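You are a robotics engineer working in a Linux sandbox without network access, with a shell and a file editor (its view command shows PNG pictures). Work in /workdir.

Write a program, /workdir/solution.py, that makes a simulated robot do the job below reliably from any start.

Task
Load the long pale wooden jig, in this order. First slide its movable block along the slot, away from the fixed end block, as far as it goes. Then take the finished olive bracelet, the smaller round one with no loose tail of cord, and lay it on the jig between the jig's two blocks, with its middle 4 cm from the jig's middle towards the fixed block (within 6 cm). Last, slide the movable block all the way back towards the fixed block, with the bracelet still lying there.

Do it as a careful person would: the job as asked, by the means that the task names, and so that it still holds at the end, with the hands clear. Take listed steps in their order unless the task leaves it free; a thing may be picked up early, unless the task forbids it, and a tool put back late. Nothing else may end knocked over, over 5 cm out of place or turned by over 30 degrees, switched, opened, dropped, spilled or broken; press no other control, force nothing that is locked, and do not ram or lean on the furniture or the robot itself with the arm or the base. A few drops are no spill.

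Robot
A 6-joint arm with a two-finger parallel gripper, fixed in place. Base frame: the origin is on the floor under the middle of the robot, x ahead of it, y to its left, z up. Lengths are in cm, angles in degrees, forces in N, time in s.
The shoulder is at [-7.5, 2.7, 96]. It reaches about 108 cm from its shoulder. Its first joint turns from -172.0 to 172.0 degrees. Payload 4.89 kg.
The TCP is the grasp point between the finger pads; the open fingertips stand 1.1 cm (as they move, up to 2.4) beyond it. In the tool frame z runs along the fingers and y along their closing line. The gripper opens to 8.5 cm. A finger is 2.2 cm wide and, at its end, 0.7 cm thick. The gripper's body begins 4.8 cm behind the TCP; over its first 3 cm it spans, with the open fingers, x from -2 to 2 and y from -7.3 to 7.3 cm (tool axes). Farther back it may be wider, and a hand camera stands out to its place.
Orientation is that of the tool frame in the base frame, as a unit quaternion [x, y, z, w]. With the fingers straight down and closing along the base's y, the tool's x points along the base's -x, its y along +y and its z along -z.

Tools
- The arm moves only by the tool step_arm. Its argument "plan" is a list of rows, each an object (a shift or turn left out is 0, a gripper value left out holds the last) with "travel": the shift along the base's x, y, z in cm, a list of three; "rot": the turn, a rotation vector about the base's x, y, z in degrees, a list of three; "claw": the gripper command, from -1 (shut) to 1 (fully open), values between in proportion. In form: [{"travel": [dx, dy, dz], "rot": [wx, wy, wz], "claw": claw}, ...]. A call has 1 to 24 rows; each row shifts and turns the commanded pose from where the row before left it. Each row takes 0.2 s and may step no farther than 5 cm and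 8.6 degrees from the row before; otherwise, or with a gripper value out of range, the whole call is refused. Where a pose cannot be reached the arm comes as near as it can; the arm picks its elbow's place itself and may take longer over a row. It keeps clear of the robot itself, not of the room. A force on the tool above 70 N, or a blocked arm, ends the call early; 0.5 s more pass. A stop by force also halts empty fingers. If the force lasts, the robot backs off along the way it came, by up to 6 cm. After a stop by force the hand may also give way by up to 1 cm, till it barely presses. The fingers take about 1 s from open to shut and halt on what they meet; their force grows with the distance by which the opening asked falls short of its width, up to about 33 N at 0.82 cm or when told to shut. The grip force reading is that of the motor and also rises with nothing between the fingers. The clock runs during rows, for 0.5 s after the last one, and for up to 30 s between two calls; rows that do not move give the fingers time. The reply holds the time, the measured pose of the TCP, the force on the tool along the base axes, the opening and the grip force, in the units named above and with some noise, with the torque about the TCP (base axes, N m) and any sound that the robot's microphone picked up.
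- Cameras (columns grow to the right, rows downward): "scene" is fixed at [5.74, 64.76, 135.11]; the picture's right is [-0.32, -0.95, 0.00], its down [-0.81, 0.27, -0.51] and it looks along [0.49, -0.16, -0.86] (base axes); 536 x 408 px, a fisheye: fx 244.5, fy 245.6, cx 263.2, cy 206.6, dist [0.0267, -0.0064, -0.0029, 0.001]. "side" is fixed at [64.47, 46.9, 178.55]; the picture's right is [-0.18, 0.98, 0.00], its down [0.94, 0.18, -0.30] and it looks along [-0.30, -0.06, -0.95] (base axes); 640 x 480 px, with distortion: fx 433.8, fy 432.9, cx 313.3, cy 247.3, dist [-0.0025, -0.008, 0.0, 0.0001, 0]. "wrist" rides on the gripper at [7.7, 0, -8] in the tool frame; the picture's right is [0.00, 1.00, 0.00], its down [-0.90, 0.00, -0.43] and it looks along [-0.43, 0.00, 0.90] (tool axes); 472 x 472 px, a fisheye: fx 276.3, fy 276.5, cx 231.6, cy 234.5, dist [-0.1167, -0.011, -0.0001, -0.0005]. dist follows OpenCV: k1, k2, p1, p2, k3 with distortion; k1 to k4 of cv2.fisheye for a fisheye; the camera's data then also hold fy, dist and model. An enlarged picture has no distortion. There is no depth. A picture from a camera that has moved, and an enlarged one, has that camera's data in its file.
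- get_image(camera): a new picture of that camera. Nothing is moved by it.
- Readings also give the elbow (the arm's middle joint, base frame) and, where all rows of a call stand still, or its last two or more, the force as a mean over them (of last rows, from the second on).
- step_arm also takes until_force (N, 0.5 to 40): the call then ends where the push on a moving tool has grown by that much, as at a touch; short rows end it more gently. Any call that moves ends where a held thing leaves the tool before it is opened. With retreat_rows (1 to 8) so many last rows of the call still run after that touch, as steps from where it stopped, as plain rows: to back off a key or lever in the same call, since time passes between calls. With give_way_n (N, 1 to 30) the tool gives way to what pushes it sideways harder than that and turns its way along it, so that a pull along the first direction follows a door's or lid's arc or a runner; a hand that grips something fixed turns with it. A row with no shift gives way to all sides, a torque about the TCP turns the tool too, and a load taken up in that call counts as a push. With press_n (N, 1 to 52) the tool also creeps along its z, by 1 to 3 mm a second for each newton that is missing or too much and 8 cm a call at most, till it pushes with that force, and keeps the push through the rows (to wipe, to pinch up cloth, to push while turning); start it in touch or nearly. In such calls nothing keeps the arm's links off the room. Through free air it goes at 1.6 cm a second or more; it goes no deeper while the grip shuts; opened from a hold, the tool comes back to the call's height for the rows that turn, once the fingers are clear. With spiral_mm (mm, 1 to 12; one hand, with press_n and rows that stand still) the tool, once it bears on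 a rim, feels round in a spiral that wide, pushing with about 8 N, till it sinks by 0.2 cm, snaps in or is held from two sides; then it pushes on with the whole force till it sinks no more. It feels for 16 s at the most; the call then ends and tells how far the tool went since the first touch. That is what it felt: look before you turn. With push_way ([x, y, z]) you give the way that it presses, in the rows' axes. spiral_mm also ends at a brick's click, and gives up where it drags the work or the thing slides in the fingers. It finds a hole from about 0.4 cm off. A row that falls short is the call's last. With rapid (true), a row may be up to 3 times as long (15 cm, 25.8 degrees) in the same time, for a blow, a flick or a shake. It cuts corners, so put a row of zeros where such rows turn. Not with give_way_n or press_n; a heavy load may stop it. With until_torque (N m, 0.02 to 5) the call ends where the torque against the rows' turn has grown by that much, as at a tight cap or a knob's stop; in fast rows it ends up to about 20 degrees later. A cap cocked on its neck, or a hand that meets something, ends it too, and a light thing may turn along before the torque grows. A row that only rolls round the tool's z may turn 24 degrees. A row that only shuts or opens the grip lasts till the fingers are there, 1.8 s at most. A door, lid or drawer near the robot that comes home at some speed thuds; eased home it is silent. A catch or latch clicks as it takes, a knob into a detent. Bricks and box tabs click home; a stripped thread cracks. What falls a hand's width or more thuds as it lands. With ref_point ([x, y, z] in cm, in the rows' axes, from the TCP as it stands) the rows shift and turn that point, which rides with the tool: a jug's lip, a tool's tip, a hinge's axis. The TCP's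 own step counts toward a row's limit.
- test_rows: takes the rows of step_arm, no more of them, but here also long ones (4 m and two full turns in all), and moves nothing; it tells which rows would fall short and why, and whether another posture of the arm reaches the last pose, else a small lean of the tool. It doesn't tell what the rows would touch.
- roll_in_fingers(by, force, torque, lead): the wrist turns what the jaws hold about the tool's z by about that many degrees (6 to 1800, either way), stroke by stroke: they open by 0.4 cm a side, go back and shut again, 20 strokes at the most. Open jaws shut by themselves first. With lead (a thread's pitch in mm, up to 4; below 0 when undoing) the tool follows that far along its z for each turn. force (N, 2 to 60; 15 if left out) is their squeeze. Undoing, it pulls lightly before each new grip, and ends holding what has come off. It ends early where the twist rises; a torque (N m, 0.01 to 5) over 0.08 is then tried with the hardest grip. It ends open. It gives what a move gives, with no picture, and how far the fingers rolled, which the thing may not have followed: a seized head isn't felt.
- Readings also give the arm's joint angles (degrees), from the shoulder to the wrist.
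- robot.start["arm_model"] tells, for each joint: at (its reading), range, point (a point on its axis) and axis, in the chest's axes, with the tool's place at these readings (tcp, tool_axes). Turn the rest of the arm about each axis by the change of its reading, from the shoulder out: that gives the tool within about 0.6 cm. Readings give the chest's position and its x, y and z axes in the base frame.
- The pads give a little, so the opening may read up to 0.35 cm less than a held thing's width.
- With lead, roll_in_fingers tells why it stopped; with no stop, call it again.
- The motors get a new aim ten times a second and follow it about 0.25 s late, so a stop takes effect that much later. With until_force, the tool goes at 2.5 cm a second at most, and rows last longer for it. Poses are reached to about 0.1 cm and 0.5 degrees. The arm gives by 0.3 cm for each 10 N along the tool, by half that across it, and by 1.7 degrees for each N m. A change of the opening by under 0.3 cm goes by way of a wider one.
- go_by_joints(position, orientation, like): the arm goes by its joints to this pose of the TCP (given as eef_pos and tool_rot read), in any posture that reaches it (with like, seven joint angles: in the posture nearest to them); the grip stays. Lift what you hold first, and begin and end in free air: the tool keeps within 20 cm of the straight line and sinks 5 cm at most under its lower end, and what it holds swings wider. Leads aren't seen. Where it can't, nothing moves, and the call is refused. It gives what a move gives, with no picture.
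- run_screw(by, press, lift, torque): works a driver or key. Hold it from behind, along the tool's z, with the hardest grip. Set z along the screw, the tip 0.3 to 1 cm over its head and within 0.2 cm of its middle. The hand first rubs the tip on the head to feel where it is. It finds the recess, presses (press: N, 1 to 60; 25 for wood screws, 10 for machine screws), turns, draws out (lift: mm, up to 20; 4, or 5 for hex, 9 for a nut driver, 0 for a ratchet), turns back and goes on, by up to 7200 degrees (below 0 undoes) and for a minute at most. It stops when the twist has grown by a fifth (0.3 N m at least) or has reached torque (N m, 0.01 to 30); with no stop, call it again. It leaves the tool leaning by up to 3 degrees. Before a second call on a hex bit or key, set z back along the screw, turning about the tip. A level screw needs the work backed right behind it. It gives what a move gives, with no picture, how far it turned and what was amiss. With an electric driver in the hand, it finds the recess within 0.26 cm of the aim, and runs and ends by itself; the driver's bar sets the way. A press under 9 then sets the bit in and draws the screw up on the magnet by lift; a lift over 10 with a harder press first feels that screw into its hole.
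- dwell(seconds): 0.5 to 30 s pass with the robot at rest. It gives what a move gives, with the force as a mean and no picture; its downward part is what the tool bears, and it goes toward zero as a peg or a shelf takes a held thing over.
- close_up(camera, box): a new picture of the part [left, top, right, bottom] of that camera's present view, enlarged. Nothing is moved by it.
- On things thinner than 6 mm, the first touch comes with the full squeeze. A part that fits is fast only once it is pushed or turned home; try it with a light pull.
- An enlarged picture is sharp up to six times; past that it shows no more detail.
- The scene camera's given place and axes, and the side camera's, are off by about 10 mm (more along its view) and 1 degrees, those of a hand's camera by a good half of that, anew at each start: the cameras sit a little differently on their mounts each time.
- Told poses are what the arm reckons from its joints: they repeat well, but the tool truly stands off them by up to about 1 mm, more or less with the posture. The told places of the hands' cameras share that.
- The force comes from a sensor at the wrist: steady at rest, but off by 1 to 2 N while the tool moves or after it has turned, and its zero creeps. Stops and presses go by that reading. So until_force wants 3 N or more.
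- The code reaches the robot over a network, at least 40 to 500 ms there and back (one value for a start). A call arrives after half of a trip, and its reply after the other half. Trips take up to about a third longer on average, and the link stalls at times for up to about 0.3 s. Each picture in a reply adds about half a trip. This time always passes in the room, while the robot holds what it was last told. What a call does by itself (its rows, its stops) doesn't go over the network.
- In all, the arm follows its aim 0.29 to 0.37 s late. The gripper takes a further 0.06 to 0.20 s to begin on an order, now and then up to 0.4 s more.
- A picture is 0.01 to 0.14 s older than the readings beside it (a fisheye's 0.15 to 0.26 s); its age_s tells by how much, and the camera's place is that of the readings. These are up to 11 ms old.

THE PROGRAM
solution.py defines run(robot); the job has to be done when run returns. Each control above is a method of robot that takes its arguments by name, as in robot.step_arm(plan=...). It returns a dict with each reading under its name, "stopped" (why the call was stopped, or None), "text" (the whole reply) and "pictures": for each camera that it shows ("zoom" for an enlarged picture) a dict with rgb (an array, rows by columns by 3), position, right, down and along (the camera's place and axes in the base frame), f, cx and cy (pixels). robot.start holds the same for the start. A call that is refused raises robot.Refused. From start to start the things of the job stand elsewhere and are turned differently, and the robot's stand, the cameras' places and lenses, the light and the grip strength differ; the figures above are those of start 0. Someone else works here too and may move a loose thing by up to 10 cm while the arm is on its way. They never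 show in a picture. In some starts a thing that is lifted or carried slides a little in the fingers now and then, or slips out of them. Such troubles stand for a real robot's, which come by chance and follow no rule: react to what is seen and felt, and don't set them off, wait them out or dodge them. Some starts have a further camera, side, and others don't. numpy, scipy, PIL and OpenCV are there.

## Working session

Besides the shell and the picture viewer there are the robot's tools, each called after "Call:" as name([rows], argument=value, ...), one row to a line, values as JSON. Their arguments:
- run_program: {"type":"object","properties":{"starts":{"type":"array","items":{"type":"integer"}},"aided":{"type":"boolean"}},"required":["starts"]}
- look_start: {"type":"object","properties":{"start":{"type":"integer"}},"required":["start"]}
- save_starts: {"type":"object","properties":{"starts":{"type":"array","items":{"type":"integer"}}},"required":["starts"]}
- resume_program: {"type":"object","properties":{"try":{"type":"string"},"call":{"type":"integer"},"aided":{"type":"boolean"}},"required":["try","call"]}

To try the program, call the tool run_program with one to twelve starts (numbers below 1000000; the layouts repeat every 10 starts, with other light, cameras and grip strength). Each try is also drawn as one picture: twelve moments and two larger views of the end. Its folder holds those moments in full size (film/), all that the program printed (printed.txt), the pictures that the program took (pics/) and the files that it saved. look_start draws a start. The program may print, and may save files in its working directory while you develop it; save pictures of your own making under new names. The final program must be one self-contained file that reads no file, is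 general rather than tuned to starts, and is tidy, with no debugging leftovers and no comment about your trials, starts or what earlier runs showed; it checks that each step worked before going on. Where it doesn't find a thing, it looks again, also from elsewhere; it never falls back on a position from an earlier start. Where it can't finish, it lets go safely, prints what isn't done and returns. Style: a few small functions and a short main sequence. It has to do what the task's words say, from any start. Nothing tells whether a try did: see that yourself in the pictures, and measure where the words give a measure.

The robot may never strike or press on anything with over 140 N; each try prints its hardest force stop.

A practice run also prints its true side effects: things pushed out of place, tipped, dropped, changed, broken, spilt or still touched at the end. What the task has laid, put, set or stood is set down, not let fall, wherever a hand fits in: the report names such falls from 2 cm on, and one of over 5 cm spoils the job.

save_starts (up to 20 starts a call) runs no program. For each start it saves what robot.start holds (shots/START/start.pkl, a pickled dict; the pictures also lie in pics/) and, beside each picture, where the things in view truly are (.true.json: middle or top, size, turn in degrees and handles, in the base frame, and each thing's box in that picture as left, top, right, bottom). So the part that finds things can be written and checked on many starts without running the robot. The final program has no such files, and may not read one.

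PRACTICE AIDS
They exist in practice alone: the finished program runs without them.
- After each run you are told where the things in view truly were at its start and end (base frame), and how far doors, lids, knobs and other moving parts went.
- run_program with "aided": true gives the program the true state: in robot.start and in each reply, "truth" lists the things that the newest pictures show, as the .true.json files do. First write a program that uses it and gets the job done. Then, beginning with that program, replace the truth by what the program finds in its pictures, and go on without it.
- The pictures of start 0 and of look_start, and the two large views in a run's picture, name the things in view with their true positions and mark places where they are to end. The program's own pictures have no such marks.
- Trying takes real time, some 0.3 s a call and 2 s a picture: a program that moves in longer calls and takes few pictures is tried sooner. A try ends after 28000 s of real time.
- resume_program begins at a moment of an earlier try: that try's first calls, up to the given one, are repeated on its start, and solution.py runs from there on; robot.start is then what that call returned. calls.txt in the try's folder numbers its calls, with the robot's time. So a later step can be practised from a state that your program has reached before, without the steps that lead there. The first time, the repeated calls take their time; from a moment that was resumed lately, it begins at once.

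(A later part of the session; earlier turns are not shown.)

View /workdir/my/m.png

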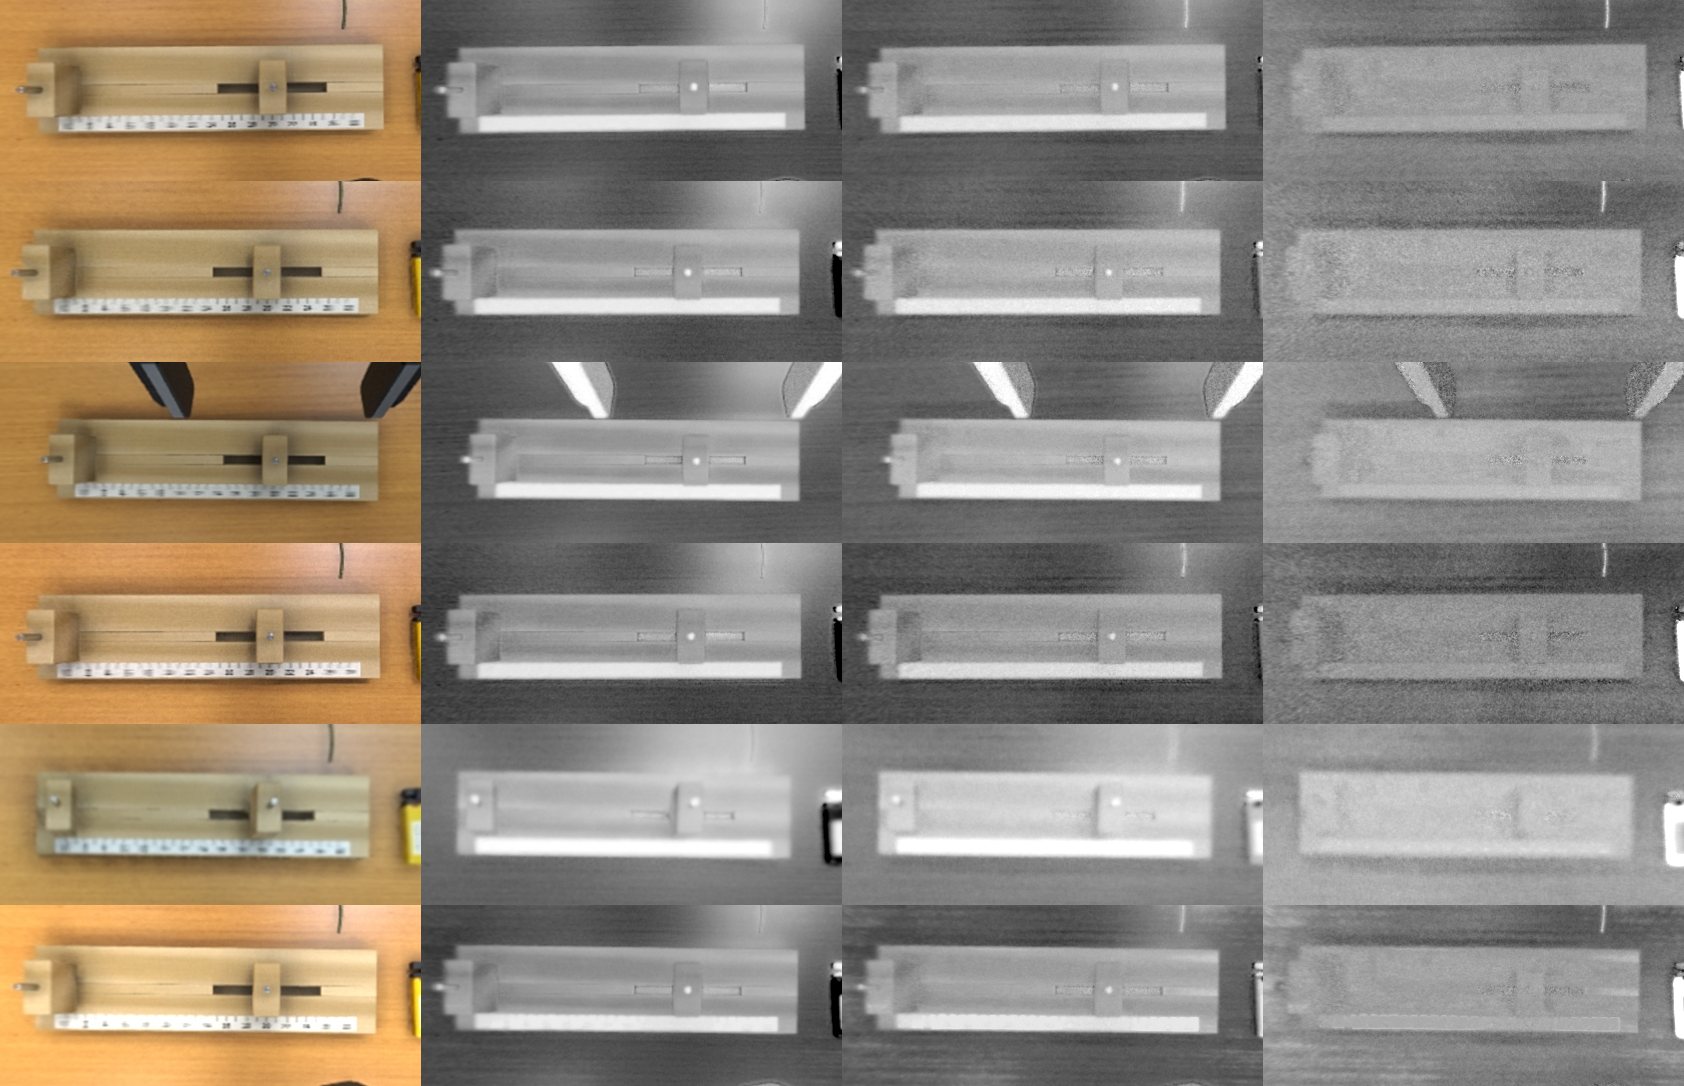

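```bash
cd /workdir; cat > my/core.py <<'EOF'
"""Load the bracelet jig: open its slider, lay the finished bracelet on it, shut the slider."""
from typing import NamedTuple

import cv2
import numpy as np
from scipy import ndimage
from scipy.optimize import minimize
from scipy.spatial.transform import Rotation

# Lengths in cm. On the jig, u runs from its middle away from the fixed block, v across it.
TABLE = 75.0
BOARD = TABLE + 1.8
JIG_HALF_LENGTH, JIG_HALF_WIDTH = 17.0, 4.2
SLOT_MIDDLE, SLOT_HALF_LENGTH = 6.0, 5.3
BLOCK_HALF_THICKNESS, BLOCK_WIDTH = 1.2, 4.8
FIXED_BLOCK, SHUT, OPEN = -14.0, 2.0, 10.0
RING_RADIUS, RING_HALF_HEIGHT = 4.65, 1.0
RING_LONGEST_RADIUS = 5.2  # The unfinished bracelet is a larger oval.
RING_PLACE = -4.9  # The nearest to 4 cm that leaves room for the shut slider.

LOOK_Z = TABLE + 18  # The hand clears everything on the table at this height.
LOOK_REACH = 86.0
CAMERA_TILT = 25.0
GRASP_HEIGHT = 2.8  # Of the TCP over a surface that the shut fingertips just clear.
CARRY_LIFT = 4.0
WIDE, NARROW = 8.5, 3.6


class Failure(Exception):
    """A step cannot be finished."""


class Jig(NamedTuple):
    centre: np.ndarray
    yaw: float
    scale: float = 1.0  # Its apparent size over its true size.
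    slider: float = np.nan

    def point(self, u, v=0.0):
        return self.centre + offset(self.yaw, u, v)

    def local(self, xy):
        return components(self.yaw, xy - self.centre)

    def covers(self, xy, margin=0.0):
        u, v = self.local(xy)
        return (abs(u) < JIG_HALF_LENGTH + margin) & (abs(v) < JIG_HALF_WIDTH + margin)


class Ring(NamedTuple):
    centre: np.ndarray
    band: np.ndarray  # Points round the middle line of its band.
    picture: dict


# ---------------------------------------------------------------- plane geometry

def heading(yaw):
    return np.stack([np.cos(np.radians(yaw)), np.sin(np.radians(yaw))], -1)


def offset(yaw, ahead, left):
    return np.multiply.outer(ahead, heading(yaw)) + np.multiply.outer(left, heading(yaw + 90))


def components(yaw, xy):
    return xy @ heading(yaw), xy @ heading(yaw + 90)


def bearing(xy):
    return np.degrees(np.arctan2(xy[1], xy[0]))


def distance(a, b):
    return np.linalg.norm(a - b, axis=-1)


def wrap(angle):
    return (angle + 180) % 360 - 180


def square(centre, half, cell):
    """A grid of points; its columns run along x and its rows along y."""
    steps = cell * np.arange(-round(half / cell), round(half / cell) + 1)
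    return np.stack(np.meshgrid(steps, steps), -1) + centre


# ---------------------------------------------------------------- seeing

def sample(pic, xy, z):
    """The colours that a picture shows at a grid of points of height z; black outside it."""
    ray = np.dstack([xy, np.full(xy.shape[:2], z)]) - pic["position"]
    x, y, depth = ray @ pic["right"], ray @ pic["down"], ray @ pic["along"]
    off_axis = np.hypot(x, y) + 1e-9
    angle = np.minimum(np.arctan2(off_axis, depth), 1.3)
    k = pic.get("dist", np.zeros(4))
    if pic.get("model") == "fisheye":
        radius = angle * np.polyval([k[3], k[2], k[1], k[0], 1], angle ** 2)
    else:
        radius = np.tan(angle) * np.polyval([k[1], k[0], 1], np.minimum(np.tan(angle), 1.2) ** 2)
    column = pic["cx"] + pic["f"] * radius * x / off_axis
    row = pic["cy"] + pic.get("fy", pic["f"]) * radius * y / off_axis
    return cv2.remap(np.float32(pic["rgb"]), np.float32(column), np.float32(row), cv2.INTER_LINEAR)


def greenness(rgb):
    """Rises from the orange table over the pale board and the white ruler to olive cord."""
    return np.log((rgb[..., 1] + 8) / (rgb[..., 0] + 8))


def darkness(rgb, cell):
    """From 0 to 1: how much darker than their ground things narrower than 3 cm are."""
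    red = ndimage.gaussian_filter(rgb[..., 0], 0.7)
    ground = ndimage.grey_closing(red, size=round(3 / cell))
    return (ground - red) / np.maximum(ground, 70)


def match(image, template, grain):
    """The template's correlation round each pixel; added grain keeps faint matches low."""
    image = np.pad(image, [(n // 2, n // 2) for n in template.shape], "edge")
    image[::2] += grain
    return cv2.matchTemplate(np.float32(image), np.float32(template), cv2.TM_CCOEFF_NORMED)


def jig_pattern(u, v):
    """The jig's greenness from above: a board with a ruler along one edge."""
    def box(inside_u, inside_v):
        return np.clip(0.5 + np.minimum(inside_u, inside_v) / 0.4, 0, 1)
    board = box(JIG_HALF_LENGTH - abs(u), JIG_HALF_WIDTH - abs(v))
    return board + 1.2 * box(15 - abs(u), 0.75 - abs(v + 3.35))


def spot_jigs(pic):
    """(score, rough pose) of what looks most like the jig in a picture, if anything does."""
    cell = 0.5
    template = jig_pattern(*np.meshgrid(np.arange(-19, 19.1, cell), np.arange(-6, 6.1, cell)))
    grid = square(0, 120, cell)
    rgb = sample(pic, grid, BOARD)
    top = np.where(rgb[..., 0] > 70, greenness(rgb), -0.2)
    found = []
    for yaw in range(-180, 180, 3):
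        turn = cv2.getRotationMatrix2D((len(top) // 2,) * 2, yaw, 1)
        turned = cv2.warpAffine(top, turn, top.shape, borderValue=-0.2)
        _, score, _, (column, row) = cv2.minMaxLoc(match(turned, template, 0.02))
        found.append((score, Jig(offset(yaw, *grid[row, column]), yaw)))
    best = max(found, key=lambda item: item[0])
    return [best] if best[0] > 0.62 else []


def fit_jig(pic, rough):
    """The jig's exact pose and its slider's place near a rough pose, or None."""
    u, v = np.meshgrid(np.arange(-16.5, 18.6, 0.15), np.arange(-5.6, 5.7, 0.15))
    pattern = jig_pattern(u, v)

    def colours(pose):
        return sample(pic, pose[:2] + pose[3] * offset(pose[2], u, v), BOARD)

    def mismatch(pose):
        return -np.corrcoef(greenness(colours(pose))[lit], pattern[lit])[0, 1]

    first = np.array([*rough.centre, rough.yaw, 1.0])
    red = colours(first)[..., 0]
    lit = ndimage.minimum_filter(red, 7) > max(0.45 * np.median(red), 30)
    if lit.mean() < 0.6:
        return None
    simplex = np.vstack([first, first + np.diag([0.5, 0.5, 2, 0.02])])
    fit = minimize(mismatch, first, method="Nelder-Mead",
                   options={"initial_simplex": simplex, "xatol": 0.005})
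    jig = Jig(fit.x[:2], *fit.x[2:])
    jig = jig._replace(slider=read_slider(pic, jig))
    return jig if fit.fun < -0.8 and abs(jig.scale - 1) < 0.12 and np.isfinite(jig.slider) else None


def read_slider(pic, jig):
    """The slider's u, from the length of the longer dark stretch of slot beside it."""
    cell = 0.05
    along = np.arange(-SLOT_HALF_LENGTH - 0.4, SLOT_HALF_LENGTH + 0.41, cell)
    u, v = np.meshgrid(SLOT_MIDDLE + along, [-0.2, 0, 0.2, -1.1, 1.1])
    red = sample(pic, jig.point(jig.scale * u, jig.scale * v), BOARD)[..., 0]
    stretches, count = ndimage.label(red[:3].mean(0) < 0.68 * red[3:].mean(0))
    if not count:
        return np.nan
    longest = along[stretches == 1 + np.bincount(stretches)[1:].argmax()]
    shift = max(cell * len(longest) - SLOT_HALF_LENGTH + BLOCK_HALF_THICKNESS, 0)
    return SLOT_MIDDLE - np.sign(longest.mean()) * shift


def spot_rings(pic):
    """(score, middle) of each dark ring of about the bracelet's size in a picture."""
    cell = 0.25
    grid = square(0, 110, cell)
    template = np.exp(-((distance(square(0, 6.5, cell), 0) - RING_RADIUS) / 0.8) ** 2)
    score = match(darkness(sample(pic, grid, TABLE + RING_HALF_HEIGHT), cell), template, 0.05)
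    peaks = (score == ndimage.maximum_filter(score, 25)) & (score > 0.4)
    return sorted(zip(score[peaks], grid[peaks]), key=lambda item: -item[0])


def trace_ring(pic, centre, floor):
    """The finished bracelet, if it lies about there: a thick, closed, small and olive band."""
    cell = 0.1
    grid = square(centre, 10, cell)
    rgb = sample(pic, grid, floor + RING_HALF_HEIGHT)
    thick = ndimage.gaussian_filter(darkness(rgb, cell), 0.3 / cell)

    def at(image, xy):
        return ndimage.map_coordinates(image, ((xy - grid[0, 0]) / cell).T[::-1], order=1).T

    angles = np.arange(0, 360, 5)
    rays, shifts = heading(angles), np.arange(-1.5, 1.55, cell)
    waves = np.column_stack([np.ones(len(angles)), rays, heading(2 * angles), heading(3 * angles)])
    radii = np.full(len(angles), RING_RADIUS)
    for spread in (2.0, 1.5, 1.0, 1.0):
        profiles = at(thick, centre + (radii[:, None] + shifts)[..., None] * rays[:, None])
        ridge = radii + shifts[(profiles * np.exp(-(shifts / spread) ** 2)).argmax(1)]
        weights = profiles.max(1) + 0.02
        shape = np.linalg.lstsq(waves * weights[:, None], ridge * weights, rcond=None)[0]
        radii = waves @ shape
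    ring = Ring(centre + shape[1:3], centre + radii[:, None] * rays, pic)
    hole = (ring.centre + ring.band) / 2
    closed = np.percentile(at(thick, ring.band), 15) > 0.38
    small = shape[0] > RING_RADIUS - 0.4 and shape[0] + np.hypot(*shape[3:5]) < RING_LONGEST_RADIUS
    olive = np.median(at(greenness(rgb), ring.band)) > np.median(at(greenness(rgb), hole)) + 0.05
    return ring if closed and small and olive else None


def see_ring(pic, jig):
    """The finished bracelet in a close picture, on the table or on the jig, or None."""
    for _, centre in spot_rings(pic):
        if distance(centre, pic["position"][:2]) < 28:
            floors = (BOARD, (TABLE + BOARD) / 2, TABLE) if jig.covers(centre, 5) else (TABLE,)
            rings = [ring for floor in floors if (ring := trace_ring(pic, centre, floor))]
            if rings:
                return rings[0] if jig.covers(centre) else rings[-1]
    return None


def choose_pinch(arm, ring, jig):
    """(point, yaw) at which to pinch the band, clear of its knot, loose cord and tall things."""
    cell = 0.15
    grid = square(ring.centre, 21, cell)
    rgb = sample(ring.picture, grid, floor_under(ring.centre, jig) + RING_HALF_HEIGHT)
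    red = rgb[..., 0]
    dark = (red < 0.45 * np.percentile(red, 75)) & (red > 8)
    bulky = ndimage.grey_opening(np.uint8(dark), size=round(3 / cell)) > 0
    for block in (FIXED_BLOCK, jig.slider):
        bulky |= distance(grid, jig.point(block)) < 3
    step_up = jig.covers(grid) & ~jig.covers(ring.centre)

    def cost(pinch):
        point, yaw = pinch
        ahead, left = components(yaw, grid - point)
        tips = (abs(ahead) < 1.9) & (abs(abs(left) - 1.9) < 1.0)
        hand = (abs(ahead) < 4.5) & (abs(left) < 8) | (abs(ahead + 7) < 5) & (abs(left) < 4)
        return (10 * (dark | bulky | step_up)[tips].mean() + 30 * bulky[hand].mean()
                + 0.03 * max(distance(point, arm.axis) - LOOK_REACH + 2, 0) ** 2
                + 0.002 * abs(wrap(yaw - arm.yaw)))

    tangents = np.roll(ring.band, -2, 0) - np.roll(ring.band, 2, 0)
    return min(((point, bearing(way * tangent)) for point, tangent in zip(ring.band, tangents)
                for way in (1, -1)), key=cost)


def floor_under(xy, jig):
    return BOARD if jig.covers(xy) else TABLE


# ---------------------------------------------------------------- moving

class Arm:
    """The arm with its fingers down. Yaw is the way in which the hand's camera faces."""

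    def __init__(self, robot):
        self.robot, self.now = robot, robot.start
        self.axis = np.array(robot.start["arm_model"]["point"][0][:2])
        self.camera_shift = np.zeros(3)

    @property
    def xy(self):
        return np.array(self.now["eef_pos"][:2])

    @property
    def z(self):
        return self.now["eef_pos"][2]

    @property
    def yaw(self):
        return bearing(Rotation.from_quat(self.now["tool_rot"]).apply([0, 1, 0])) - 90

    @property
    def pitch(self):
        fingers = Rotation.from_quat(self.now["tool_rot"]).apply([0, 0, 1])
        return bearing([-fingers[2], -fingers[:2] @ heading(self.yaw)])

    def step(self, rows, **stops):
        """Run rows; False if something stopped them."""
        for first in range(0, len(rows), 24):
            self.now = self.robot.step_arm(plan=rows[first:first + 24], **stops)
            if self.now["stopped"]:
                return False
        return True

    def move(self, xy, z, yaw=None, pitch=0.0, pace=4.0, held=(0.0, 0.0), **stops):
        """Take the TCP, or the point held (ahead, left) of it, straight to a pose; True if there."""
        start = self.xy + offset(self.yaw, *held)
        turn = 0.0 if yaw is None else wrap(yaw - self.yaw)
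        swing = wrap(bearing(xy - self.axis) - bearing(start - self.axis))
        last_joint = self.now["joint angles"][-1] + swing - turn
        turn += last_joint - wrap(last_joint)
        first = np.array([*start, self.z, self.yaw, self.pitch])
        last = np.array([*xy, z, self.yaw + turn, pitch])
        count = 1 + int(max(distance(first[:3], last[:3]) / pace, distance(first[3:], last[3:]) / 7))
        path = np.linspace(first, last, count + 1)
        path[:, :2] -= offset(path[:, 3], *held)
        turns = Rotation.from_euler("ZY", path[:, 3:], degrees=True)
        rots = (turns[1:] * turns[:-1].inv()).as_rotvec(degrees=True)
        rows = [{"travel": travel.tolist(), "rot": rot.tolist()}
                for travel, rot in zip(np.diff(path[:, :3], axis=0), rots)]
        return self.step(rows, **stops) and distance(path[-1, :3], self.now["eef_pos"]) < 0.8

    def hover(self, xy, yaw, pitch=0.0, z=LOOK_Z):
        """Go high over a place, or as near to it as the arm reaches there."""
        if self.z < LOOK_Z - 2:
            self.move(self.within_reach(self.xy, LOOK_REACH + 3), LOOK_Z)
        self.move(self.within_reach(xy, LOOK_REACH), z, yaw, pitch)

    def within_reach(self, xy, reach):
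        return self.axis + np.clip(distance(xy, self.axis), 35, reach) * heading(bearing(xy - self.axis))

    def lower(self, z, force):
        """Go down gently; False if the hand touched something on the way."""
        return self.move(self.xy, z, pace=0.3, until_force=force)

    def grip(self, width):
        self.step([{"claw": 2 * width / WIDE - 1}])

    def holds(self, least, most):
        return least < self.now["grip_width"] < most and self.now["grasp_force"] > 5

    def look(self):
        """A steady picture from the hand's camera, with that camera's place corrected."""
        self.now = self.robot.dwell(seconds=0.5)
        pic = self.robot.get_image(camera="wrist")["pictures"]["wrist"]
        return {**pic, "position": pic["position"] + camera_axes(pic) @ self.camera_shift}

    def look_around(self):
        fixed = [name for name in self.robot.start["pictures"] if name != "wrist"]
        return [self.look()] + [self.robot.get_image(camera=name)["pictures"][name] for name in fixed]


def camera_axes(pic):
    return np.column_stack([pic["right"], pic["down"], pic["along"]])


# ---------------------------------------------------------------- finding

def search(arm, name, spot, confirm):
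    """Take a close look at what the cameras suggest, from here and then from round about."""
    facing = bearing(arm.xy - arm.axis)
    for swing in (None, None, 0, -35, -70, 0, 35, 70):
        if swing is not None:
            arm.hover(arm.axis + 66 * heading(facing + swing), facing + swing, z=TABLE + 37)
        guesses = [guess for pic in arm.look_around() for guess in spot(pic)]
        for _, guess in sorted(guesses, key=lambda item: -item[0])[:3]:
            if found := confirm(guess):
                return found
    raise Failure(f"the {name} was not found")


def view_jig(arm, jig, turn=0):
    """Look straight down on the slot. Gives the picture, and the jig in it or None."""
    for _ in range(3):
        aim = jig
        arm.hover(aim.point(SLOT_MIDDLE) + 4.4 * heading(aim.yaw + turn), aim.yaw + turn, CAMERA_TILT)
        pic = arm.look()
        rough = next((guess for _, guess in spot_jigs(pic)), aim)
        fitted = fit_jig(pic, rough)
        jig = fitted or rough
        if distance(jig.point(SLOT_MIDDLE), aim.point(SLOT_MIDDLE)) < 1.5:
            break
    return pic, fitted


def find_jig(arm, last_seen=None):
    def confirm(guess):
        return view_jig(arm, guess)[1]
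    return last_seen and confirm(last_seen) or search(arm, "jig", spot_jigs, confirm)


def find_ring(arm, jig):
    def confirm(guess):
        yaw = bearing(guess - arm.axis)
        arm.hover(guess + 3 * heading(yaw), yaw)
        return see_ring(arm.look(), jig)
    return search(arm, "finished bracelet", spot_rings, confirm)


def calibrate(arm, jig):
    """Find how the hand's camera sits on its mount from two views of the jig, at right angles."""
    across = 90 * np.sign(wrap(bearing(jig.centre - arm.axis) - jig.yaw))
    for _ in range(3):
        terms, misses = [], []
        for turn in (0, across):
            pic, seen = view_jig(arm, jig, turn)
            if seen:
                ray = (np.append(seen.centre, BOARD) - pic["position"]) / seen.scale
                terms.append(np.hstack([camera_axes(pic), -np.eye(3, 2)]))
                misses.append([0, 0, BOARD] - pic["position"] - ray)
        if len(terms) == 2:
            solution = np.linalg.lstsq(np.vstack(terms), np.hstack(misses), rcond=None)[0]
            if np.linalg.norm(solution[:2]) < 1.8:
                arm.camera_shift = solution[:3]
                return jig._replace(centre=solution[3:])
        jig = find_jig(arm, jig)
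    raise Failure("the views of the jig do not agree")


# ---------------------------------------------------------------- the steps

def push_slider(arm, jig, stop):
    """Grip the slider by its ends and take it just past a stop, where the loose jig gives."""
    arm.grip(WIDE)
    if arm.move(jig.point(jig.slider), BOARD + 8, jig.yaw) and arm.lower(BOARD + GRASP_HEIGHT, 5):
        arm.grip(0)
        if arm.holds(BLOCK_WIDTH - 0.5, BLOCK_WIDTH + 0.4):
            stroke = stop - jig.slider + 0.35 * np.sign(stop - SLOT_MIDDLE)
            count = 2 + int(abs(stroke) / 0.4)
            arm.step([{"travel": [*(stroke / count * heading(jig.yaw)), 0.0]}] * count, until_force=20)
        arm.grip(WIDE)
    arm.move(arm.xy, BOARD + 9)


def slide_to(arm, jig, stop):
    jig = find_jig(arm, jig)
    for _ in range(4):
        push_slider(arm, jig, stop)
        jig = find_jig(arm, jig)
        if abs(jig.slider - stop) < 0.25:
            return jig
    raise Failure("the movable block does not reach the end of its slot")


def holds_ring(arm):
    return arm.holds(0.4, 2.4)


def pick_ring(arm, jig):
    """Pinch the bracelet's band. Gives its middle (ahead, left) of the TCP, or None."""
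    ring = find_ring(arm, jig)
    point, yaw = choose_pinch(arm, ring, jig)
    arm.grip(NARROW)
    arm.hover(point, yaw)
    again = see_ring(arm.look(), jig)
    if not again or distance(again.centre, ring.centre) > 1.5:
        return None
    point = again.band[distance(again.band - again.centre, point - ring.centre).argmin()]
    depth = floor_under(again.centre, jig) + GRASP_HEIGHT
    if not arm.move(point, depth + 7, yaw):
        return None
    if not arm.lower(depth, 4):
        if arm.z > depth + 1.0 and not jig.covers(point, 3):
            return None
        arm.move(arm.xy, arm.z + 0.5)
    arm.grip(0)
    return components(arm.yaw, again.centre - point) if holds_ring(arm) else None


def carry_ring(arm, jig, held):
    """Carry the bracelet low, alongside the jig and in between its blocks; False if it is lost."""
    centre = arm.xy + offset(arm.yaw, *held)
    u, v = jig.local(centre)
    lane = np.copysign(11.5, v)
    yaw = jig.yaw if abs(wrap(jig.yaw - arm.yaw)) < 90 else jig.yaw + 180
    low, high = (floor + GRASP_HEIGHT + CARRY_LIFT for floor in (TABLE, BOARD))
    if jig.covers(centre, RING_RADIUS + 1):
        route = [(centre, high + 2, None), (jig.point(RING_PLACE), high + 2, yaw)]
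    else:
        route = [(centre, low, None), (jig.point(np.clip(u, -26, 26), lane), low, None),
                 (jig.point(RING_PLACE, lane), low, yaw), (jig.point(RING_PLACE), high, yaw)]
    return all(arm.move(*pose, pace=2.5, held=held) and holds_ring(arm) for pose in route)


def let_go(arm):
    """Set down what the fingers carry, open them and rise clear."""
    if holds_ring(arm):
        arm.lower(TABLE + GRASP_HEIGHT - 0.2, 4)
    arm.grip(min(arm.now["grip_width"] + 2.5, WIDE))
    arm.hover(arm.xy, arm.yaw)
    arm.grip(WIDE)


def ring_in_place(arm, jig):
    ring = see_ring(arm.look(), jig)
    return bool(ring) and distance(ring.centre, jig.point(RING_PLACE)) < 2.2


def lay_ring(arm, jig):
    for _ in range(8):
        held = pick_ring(arm, jig)
        arrived = held and carry_ring(arm, jig, held)
        let_go(arm)
        if arrived:
            jig = find_jig(arm, jig)
            if ring_in_place(arm, jig):
                return jig
    raise Failure("the bracelet could not be laid between the blocks")


def run(robot):
    arm = Arm(robot)
    steps = ["slide the block open", "lay the bracelet on the jig", "slide the block back"]
    done = 0
    try:
        jig = calibrate(arm, find_jig(arm))
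        for _ in range(2):
            jig, done = slide_to(arm, jig, OPEN), 1
            jig, done = lay_ring(arm, jig), 2
            jig, done = slide_to(arm, jig, SHUT), 0
            if ring_in_place(arm, jig):
                print("Done: the bracelet lies on the jig and the block is slid back.")
                return
        raise Failure("the bracelet did not stay between the blocks")
    except (Failure, robot.Refused) as trouble:
        print(f"Not done: {', '.join(steps[done:])} ({trouble}).")
        let_go(arm)
EOF
cat > my/debug_tail.py <<'EOF'


# ---- development logging
import sys as _sys
_T = {}
_LOG = open('log.txt', 'w')
def _p(*a):
    print(*a, file=_LOG); _LOG.flush()
def _s(x):
    if isinstance(x, Ring): return f'Ring{np.round(x.centre, 2)}'
    if isinstance(x, Jig): return f'Jig{np.round(x.centre, 2)} yaw {x.yaw:.1f} sc {x.scale:.3f} sl {x.slider:.2f}'
    if isinstance(x, dict): return 'pic'
    if isinstance(x, (tuple, list)): return '(' + ', '.join(_s(y) for y in x) + ')'
    if isinstance(x, (float, np.ndarray)): return str(np.round(x, 2))
    return str(x)
def _tr():
    return ' '.join(f"{n[:8]}{_T[n]['centre']} {_T[n].get('yaw', _T[n].get('now'))}/{_T[n].get('tilt', '')}" for n in ('bracelet jig', 'jig slider', 'finished olive bracelet') if n in _T)
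_N = {}
def _wrap(name):
    f = globals()[name]
    def g(*a, **k):
        r = f(*a, **k); _N[name] = _N.get(name, 0) + 1
        _p(name, '->', _s(r), '   TRUE ' + _tr() if _T else '')
        return r
    globals()[name] = g
for _n in 'view_jig calibrate see_ring choose_pinch pick_ring carry_ring let_go push_slider ring_in_place'.split(): _wrap(_n)
class _R:
    def __init__(s, r):
        s.r = r; s.start = dict(r.start); s.Refused = r.Refused
        if NOSIDE: s.start['pictures'] = {k: v for k, v in r.start['pictures'].items() if k not in NOSIDE}
    def __getattr__(s, n):
        def g(**k):
            o = getattr(s.r, n)(**k)
            t = o.get('truth')
            if t: _T.update({x['name']: x for x in (t['things'] if isinstance(t, dict) else t)})
            if n == 'step_arm':
                ex = {a: b for a, b in o.items() if 'reach' in a or 'sound' in a or 'heard' in a}
                _p('   step', len(k['plan']), 't', o['time'], o['eef_pos'], 'j6', o['joint angles'][-1], 'F', o['contact_force'], 'w', o['grip_width'], o['grasp_force'], (o['stopped'] or '')[:70], ex or '')
            return o
        return g
_run = run
def run(robot):
    _run(_R(robot))
    print({k: _N.get(k) for k in ('push_slider', 'pick_ring', 'carry_ring', 'view_jig')})
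EOF
cat > my/build.sh <<'EOF'
#!/bin/bash
cd /workdir; cat my/core.py my/debug_tail.py > solution.py; echo "NOSIDE = ${1:-()}" >> solution.py; python3 -m py_compile solution.py
EOF
chmod +x my/build.sh; my/build.sh
```

```text
(no output)
```

Call:
run_program(starts=[2,4,5], aided=true)

```text
start 2: the program ran to its end; ended at 116 s after 71 calls; force stops 0; side effects: none; picture: runs/005_start2/film.png
truly, at the start (base frame, cm): jig slider middle [24.7, 62.9, 78.3], slid to 4.0 (shut 0.0, open 8.0); finished olive bracelet middle [71.9, 51.9, 75.9], turned -84.0 degrees; bracelet jig middle [20.5, 67.2, 78.4], turned -45.0 degrees; yellow lighter middle [35.9, 50.8, 75.6], turned -132.0 degrees; length of olive paracord middle [37.4, 70.9, 75.2]; length of olive paracord middle [36.8, 73.2, 75.2]; cord offcut middle [55.9, 48.4, 75.2]
truly, at the end (base frame, cm): jig slider middle [22.1, 65.7, 78.3], slid to -0.0 (shut 0.0, open 8.0); finished olive bracelet middle [17.4, 70.7, 77.7], turned -170.0 degrees; bracelet jig middle [20.6, 67.1, 78.4], turned -45.0 degrees; lighter button middle [37.8, 53.9, 75.5], slid to -0.0 (shut 0.0, open 0.4); yellow lighter middle [35.9, 50.8, 75.6], turned -132.0 degrees; length of olive paracord middle [37.4, 70.9, 75.2]; length of olive paracord middle [36.8, 73.2, 75.2]; length of olive paracord middle [37.8, 79.6, 75.2]; length of olive paracord middle [38.5, 87.0, 75.2]; cord offcut middle [55.9, 48.4, 75.2]; cord offcut middle [58.8, 50.7, 75.2]; length of olive paracord middle [52.4, 82.7, 75.2]; length of olive paracord middle [52.2, 87.9, 75.4]; length of olive paracord middle [54.1, 86.9, 75.3]; length of olive paracord middle [52.7, 89.8, 75.4]; length of olive paracord middle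 [52.7, 89.7, 75.4]
truly, parts that move: jig slider slides from 0 (shut) to 80 (open) mm: 40 at the start, -0 to 80 on the way, -0 at the end; lighter button slides from 0 (shut) to 4 (open) mm: -0 at the start, -0 to -0 on the way, -0 at the end; phone side key slides from 0 (shut) to 2 (open) mm: -0 at the start, -0 to -0 on the way, -0 at the end
Done: the bracelet lies on the jig and the block is slid back.
{'push_slider': 2, 'pick_ring': 1, 'carry_ring': 1, 'view_jig': 8}

start 4: the program ran to its end; ended at 120 s after 72 calls; force stops 0; side effects: none; picture: runs/005_start4/film.png
truly, at the start (base frame, cm): jig slider middle [14.6, 71.9, 78.3], slid to 4.0 (shut 0.0, open 8.0); finished olive bracelet middle [66.0, 58.9, 75.9], turned -31.0 degrees; bracelet jig middle [10.5, 76.3, 78.4], turned -47.0 degrees; cracked phone middle [54.9, 28.7, 75.4], turned -47.0 degrees; bracelet tail middle [59.3, 33.0, 75.2]; olive bracelet with the bare white core middle [70.5, 27.7, 76.0], turned -45.0 degrees; cord offcut middle [55.9, 48.4, 75.2]; olive spool middle [79.9, 32.8, 81.8], turned -45.0 degrees; cord offcut middle [58.8, 50.7, 75.2]; yellow lighter middle [35.9, 50.8, 75.6], turned -132.0 degrees; lighter button middle [37.8, 53.9, 75.5], slid to -0.0 (shut 0.0, open 0.4)
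truly, at the end (base frame, cm): jig slider middle [11.9, 74.8, 78.3], slid to -0.0 (shut 0.0, open 8.0); finished olive bracelet middle [7.4, 79.9, 77.7], turned 55.0 degrees; bracelet jig middle [10.5, 76.3, 78.4], turned -47.0 degrees; length of olive paracord middle [36.8, 73.2, 75.2]; length of olive paracord middle [37.4, 70.9, 75.2]; length of olive paracord middle [37.8, 79.6, 75.2]; lighter button middle [37.8, 53.9, 75.5], slid to -0.0 (shut 0.0, open 0.4); yellow lighter middle [35.9, 50.8, 75.6], turned -132.0 degrees; length of olive paracord middle [38.5, 87.0, 75.2]; black buckle tongue middle [18.0, 98.3, 75.4], turned 25.0 degrees; black buckle middle [17.3, 99.8, 75.4], turned 25.0 degrees; length of olive paracord middle [52.4, 82.7, 75.2]; counter add key middle [7.2, 106.8, 78.7], slid to -0.0 (shut 0.0, open 0.2); length of olive paracord middle [52.2, 87.9, 75.4]; length of olive paracord middle [54.1, 86.9, 75.3]; length of olive paracord middle [52.7, 89.8, 75.4]
truly, parts that move: jig slider slides from 0 (shut) to 80 (open) mm: 40 at the start, -0 to 80 on the way, -0 at the end; lighter button slides from 0 (shut) to 4 (open) mm: -0 at the start, -0 to -0 on the way, -0 at the end; counter add key slides from 0 (shut) to 2 (open) mm: -0 at the start, -0 to -0 on the way, -0 at the end; counter clear key slides from 0 (shut) to 2 (open) mm: -0 at the start, -0 to -0 on the way, -0 at the end
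Done: the bracelet lies on the jig and the block is slid back.
{'push_slider': 2, 'pick_ring': 1, 'carry_ring': 1, 'view_jig': 8}

start 5: the program ran to its end; ended at 124 s after 72 calls; force stops 0; side effects: none; picture: runs/005_start5/film.png
truly, at the start (base frame, cm): jig slider middle [28.3, 59.4, 78.3], slid to 4.0 (shut 0.0, open 8.0); finished olive bracelet middle [70.3, 57.6, 75.9], turned -26.0 degrees; bracelet jig middle [24.0, 63.6, 78.4], turned -45.0 degrees
truly, at the end (base frame, cm): jig slider middle [25.6, 61.9, 78.3], slid to -0.0 (shut 0.0, open 8.0); finished olive bracelet middle [21.0, 66.6, 77.7], turned 49.0 degrees; bracelet jig middle [24.2, 63.4, 78.4], turned -45.0 degrees; lighter button middle [41.3, 50.4, 75.5], slid to -0.0 (shut 0.0, open 0.4); yellow lighter middle [39.4, 47.3, 75.6], turned -132.0 degrees; length of olive paracord middle [40.9, 67.4, 75.2]; length of olive paracord middle [40.4, 69.6, 75.2]; length of olive paracord middle [41.3, 76.0, 75.2]; length of olive paracord middle [42.0, 83.5, 75.2]; cord offcut middle [59.4, 44.9, 75.2]; length of olive paracord middle [55.9, 79.2, 75.2]; length of olive paracord middle [55.7, 84.3, 75.4]; length of olive paracord middle [57.6, 83.3, 75.3]; length of olive paracord middle [56.2, 86.3, 75.4]; length of olive paracord middle [56.2, 86.2, 75.4]; length of olive paracord middle [61.7, 81.1, 75.5]
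truly, parts that move: jig slider slides from 0 (shut) to 80 (open) mm: 40 at the start, -0 to 80 on the way, -0 at the end; lighter button slides from 0 (shut) to 4 (open) mm: -0 at the start, -0 to -0 on the way, -0 at the end; counter add key slides from 0 (shut) to 2 (open) mm: -0 at the start, -0 to -0 on the way, -0 at the end; counter clear key slides from 0 (shut) to 2 (open) mm: -0 at the start, -0 to -0 on the way, -0 at the end
Done: the bracelet lies on the jig and the block is slid back.
{'push_slider': 2, 'pick_ring': 1, 'carry_ring': 1, 'view_jig': 8}
```

```bash
cd /workdir; sed -e 's/, 78.[34]\]/]/g' runs/005_start4/log.txt | cut -c1-190
```

```text
   step 14 t 8.1 [17.8, 68.5, 92.99] j6 110.5 F [-0.2, 0.8, -1.2] w 8.53 0.1  
view_jig -> (pic, Jig[ 9.98 76.56] yaw -47.5 sc 0.955 sl 6.00)    TRUE bracelet[10.5, 76.3] -47.0/0 jig slid[14.6, 71.9] 4.0/ finished[66.0, 58.9, 75.9] -31.0/0
   step 1 t 11.2 [16.99, 68.91, 92.99] j6 111.4 F [0.5, 0.5, -1.0] w 8.53 0.1  
view_jig -> (pic, Jig[ 9.89 76.59] yaw -47.5 sc 0.955 sl 6.00)    TRUE bracelet[10.5, 76.3] -47.0/0 jig slid[14.6, 71.9] 4.0/ finished[66.0, 58.9, 75.9] -31.0/0
   step 13 t 16.8 [17.29, 75.1, 93.05] j6 23.1 F [2.0, 1.3, 1.3] w 8.53 0.2  
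view_jig -> (pic, Jig[10.4  75.33] yaw -47.6 sc 0.952 sl 6.00)    TRUE bracelet[10.5, 76.3] -47.0/0 jig slid[14.6, 71.9] 4.0/ finished[66.0, 58.9, 75.9] -31.0/0
calibrate -> Jig[10.6 76.4] yaw -47.5 sc 0.955 sl 6.00    TRUE bracelet[10.5, 76.3] -47.0/0 jig slid[14.6, 71.9] 4.0/ finished[66.0, 58.9, 75.9] -31.0/0
   step 13 t 22.3 [17.64, 68.76, 93.05] j6 110.3 F [-0.2, 0.7, -1.0] w 8.53 0.1  
view_jig -> (pic, Jig[10.62 76.38] yaw -47.5 sc 1.001 sl 6.00)    TRUE bracelet[10.5, 76.3] -47.0/0 jig slid[14.6, 71.9] 4.0/ finished[66.0, 58.9, 75.9] -31.0/0
   step 1 t 26.2 [17.56, 68.77, 93.04] j6 110.3 F [-0.1, 0.8, -0.7] w 8.53 0.2  
   step 4 t 27.8 [14.72, 71.98, 84.79] j6 120.0 F [-0.7, 0.2, -0.9] w 8.53 0.0  
   step 18 t 32.1 [14.68, 71.98, 79.56] j6 119.8 F [0.2, -0.2, 0.4] w 8.53 0.1  
   step 1 t 34.4 [14.66, 71.98, 79.58] j6 119.8 F [-1.2, -0.2, 2.0] w 4.79 44.0  
   step 12 t 37.5 [17.61, 68.7, 79.57] j6 116.6 F [-2.1, -2.0, 3.7] w 4.79 44.1  
   step 1 t 39.0 [17.61, 68.7, 79.57] j6 116.6 F [-0.7, 0.3, 0.2] w 8.53 0.1  
   step 2 t 40.2 [17.62, 68.74, 85.81] j6 116.6 F [0.0, -0.5, 0.5] w 8.5 0.1  
push_slider -> None    TRUE bracelet[10.8, 76.0] -47.0/0 jig slid[17.6, 68.7] 8.0/ finished[66.0, 58.9, 75.9] -31.0/0
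   step 2 t 41.3 [17.65, 68.73, 93.02] j6 116.6 F [-0.1, -0.4, 0.4] w 8.53 0.1  
   step 4 t 42.8 [17.61, 68.69, 92.98] j6 110.6 F [0.6, 0.6, 0.8] w 8.5 0.0  
view_jig -> (pic, Jig[10.88 76.12] yaw -47.4 sc 1.002 sl 9.95)    TRUE bracelet[10.8, 76.0] -47.0/0 jig slid[17.6, 68.7] 8.0/ finished[66.0, 58.9, 75.9] -31.0/0
   step 14 t 50.5 [67.16, 60.4, 92.99] j6 -8.9 F [2.9, -1.1, 2.5] w 8.53 0.0  
see_ring -> Ring[66.15 59.18]    TRUE bracelet[10.8, 76.0] -47.0/0 jig slid[17.6, 68.7] 8.0/ finished[66.0, 58.9, 75.9] -31.0/0
choose_pinch -> ([62.41 61.94], 47.27)    TRUE bracelet[10.8, 76.0] -47.0/0 jig slid[17.6, 68.7] 8.0/ finished[66.0, 58.9, 75.9] -31.0/0
   step 1 t 53.8 [67.15, 60.43, 92.98] j6 -8.8 F [2.9, -1.1, 2.4] w 3.56 0.1  
   step 2 t 54.9 [62.39, 61.99, 92.91] j6 -8.6 F [3.1, -0.6, 2.0] w 3.56 0.0  
see_ring -> Ring[66.04 59.2 ]    TRUE bracelet[10.8, 76.0] -47.0/0 jig slid[17.6, 68.7] 8.0/ finished[66.0, 58.9, 75.9] -31.0/0
   step 3 t 57.7 [62.16, 61.85, 84.87] j6 -8.6 F [2.2, -1.0, 2.3] w 3.56 0.0  
   step 24 t 63.2 [62.21, 61.88, 77.88] j6 -8.6 F [0.1, 0.0, -0.3] w 3.56 0.2  
   step 1 t 64.8 [62.21, 61.88, 77.86] j6 -8.6 F [0.0, 0.0, -0.2] w 0.86 44.5  
pick_ring -> (0.61, -4.61)    TRUE bracelet[10.8, 76.0] -47.0/0 jig slid[17.6, 68.7] 8.0/ finished[65.9, 59.0, 75.9] -31.0/0
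   step 2 t 65.9 [62.23, 61.9, 81.81] j6 -8.6 F [0.5, 0.6, -0.6] w 0.76 44.7  
   step 12 t 69.0 [33.19, 67.41, 81.86] j6 10.3 F [0.3, 0.0, -0.8] w 0.76 44.6  
   step 13 t 72.3 [13.02, 83.93, 81.81] j6 -56.7 F [1.7, -0.3, 1.0] w 0.76 44.6  
   step 5 t 74.0 [4.54, 76.1, 83.62] j6 -51.7 F [1.7, 0.2, 0.6] w 0.76 44.1  
carry_ring -> True    TRUE bracelet[10.8, 76.0] -47.0/0 jig slid[17.6, 68.7] 8.0/ finished[7.6, 79.6, 81.7] 55.0/0
   step 21 t 77.8 [4.56, 76.15, 79.65] j6 -51.7 F [0.1, 0.0, 1.3] w 0.76 44.5 stopped in row 16: the force on the tool changed by as much as was ask 
   step 1 t 79.2 [4.55, 76.15, 79.65] j6 -51.7 F [-0.5, -0.2, 0.4] w 3.28 0.1  
   step 4 t 80.7 [4.57, 76.12, 93.07] j6 -51.8 F [-0.7, 0.0, 0.6] w 3.28 0.1  
   step 1 t 81.6 [4.56, 76.11, 92.95] j6 -51.7 F [0.0, 0.0, 0.2] w 3.28 0.1  
   step 1 t 83.3 [4.55, 76.11, 92.95] j6 -51.7 F [-0.3, 0.3, 0.2] w 8.53 0.1  
let_go -> None    TRUE bracelet[10.8, 76.0] -47.0/0 jig slid[17.6, 68.7] 8.0/ finished[7.6, 79.6, 77.7] 55.0/0
   step 24 t 88.9 [16.82, 69.13, 92.91] j6 96.3 F [-2.8, 0.9, -2.6] w 8.53 0.0  
   step 2 t 90.0 [17.83, 68.55, 92.97] j6 110.3 F [-3.2, 1.2, -2.5] w 8.53 0.0  
view_jig -> (pic, Jig[10.88 76.13] yaw -47.4 sc 1.002 sl 9.95)    TRUE bracelet[10.8, 76.0] -47.0/0 jig slid[17.6, 68.7] 8.0/ finished[7.6, 79.6, 77.7] 55.0/0
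see_ring -> Ring[ 7.69 79.88]    TRUE bracelet[10.8, 76.0] -47.0/0 jig slid[17.6, 68.7] 8.0/ finished[7.6, 79.6, 77.7] 55.0/0
ring_in_place -> True    TRUE bracelet[10.8, 76.0] -47.0/0 jig slid[17.6, 68.7] 8.0/ finished[7.6, 79.6, 77.7] 55.0/0
   step 1 t 94.6 [17.9, 68.57, 92.98] j6 110.1 F [-3.1, 1.0, -2.7] w 8.53 0.0  
view_jig -> (pic, Jig[10.86 76.12] yaw -47.3 sc 1.001 sl 9.95)    TRUE bracelet[10.8, 76.0] -47.0/0 jig slid[17.6, 68.7] 8.0/ finished[7.6, 79.6, 77.7] 55.0/0
   step 1 t 97.7 [17.9, 68.57, 92.98] j6 110.1 F [-3.0, 1.5, -2.6] w 8.53 0.0  
   step 4 t 99.2 [17.62, 68.78, 84.87] j6 116.3 F [-4.1, 0.7, -2.5] w 8.53 0.1  
   step 18 t 103.5 [17.59, 68.78, 79.53] j6 116.3 F [0.4, 0.5, -0.2] w 8.53 0.1  
   step 1 t 105.9 [17.58, 68.78, 79.57] j6 116.3 F [-0.1, 0.7, -0.4] w 4.79 43.2  
   step 22 t 111.0 [11.9, 74.92, 79.56] j6 122.4 F [1.0, -1.4, 0.3] w 4.79 44.0  
   step 1 t 112.7 [11.89, 74.92, 79.56] j6 122.4 F [0.6, -0.4, 0.0] w 8.53 0.1  
   step 2 t 113.8 [11.91, 74.88, 85.83] j6 122.4 F [0.1, 0.2, -0.2] w 8.53 0.1  
push_slider -> None    TRUE bracelet[10.5, 76.3] -47.0/0 jig slid[11.9, 74.8] -0.0/ finished[7.4, 79.9, 77.7] 55.0/0
   step 2 t 115.0 [11.88, 74.95, 93.0] j6 122.4 F [0.4, 0.2, -0.1] w 8.5 0.0  
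   step 4 t 116.6 [17.99, 68.43, 92.97] j6 109.4 F [1.3, 0.8, -0.4] w 8.5 0.0  
view_jig -> (pic, Jig[10.6  76.43] yaw -47.4 sc 1.003 sl 2.05)    TRUE bracelet[10.5, 76.3] -47.0/0 jig slid[11.9, 74.8] -0.0/ finished[7.4, 79.9, 77.7] 55.0/0
see_ring -> Ring[ 7.45 80.15]    TRUE bracelet[10.5, 76.3] -47.0/0 jig slid[11.9, 74.8] -0.0/ finished[7.4, 79.9, 77.7] 55.0/0
ring_in_place -> True    TRUE bracelet[10.5, 76.3] -47.0/0 jig slid[11.9, 74.8] -0.0/ finished[7.4, 79.9, 77.7] 55.0/0
```

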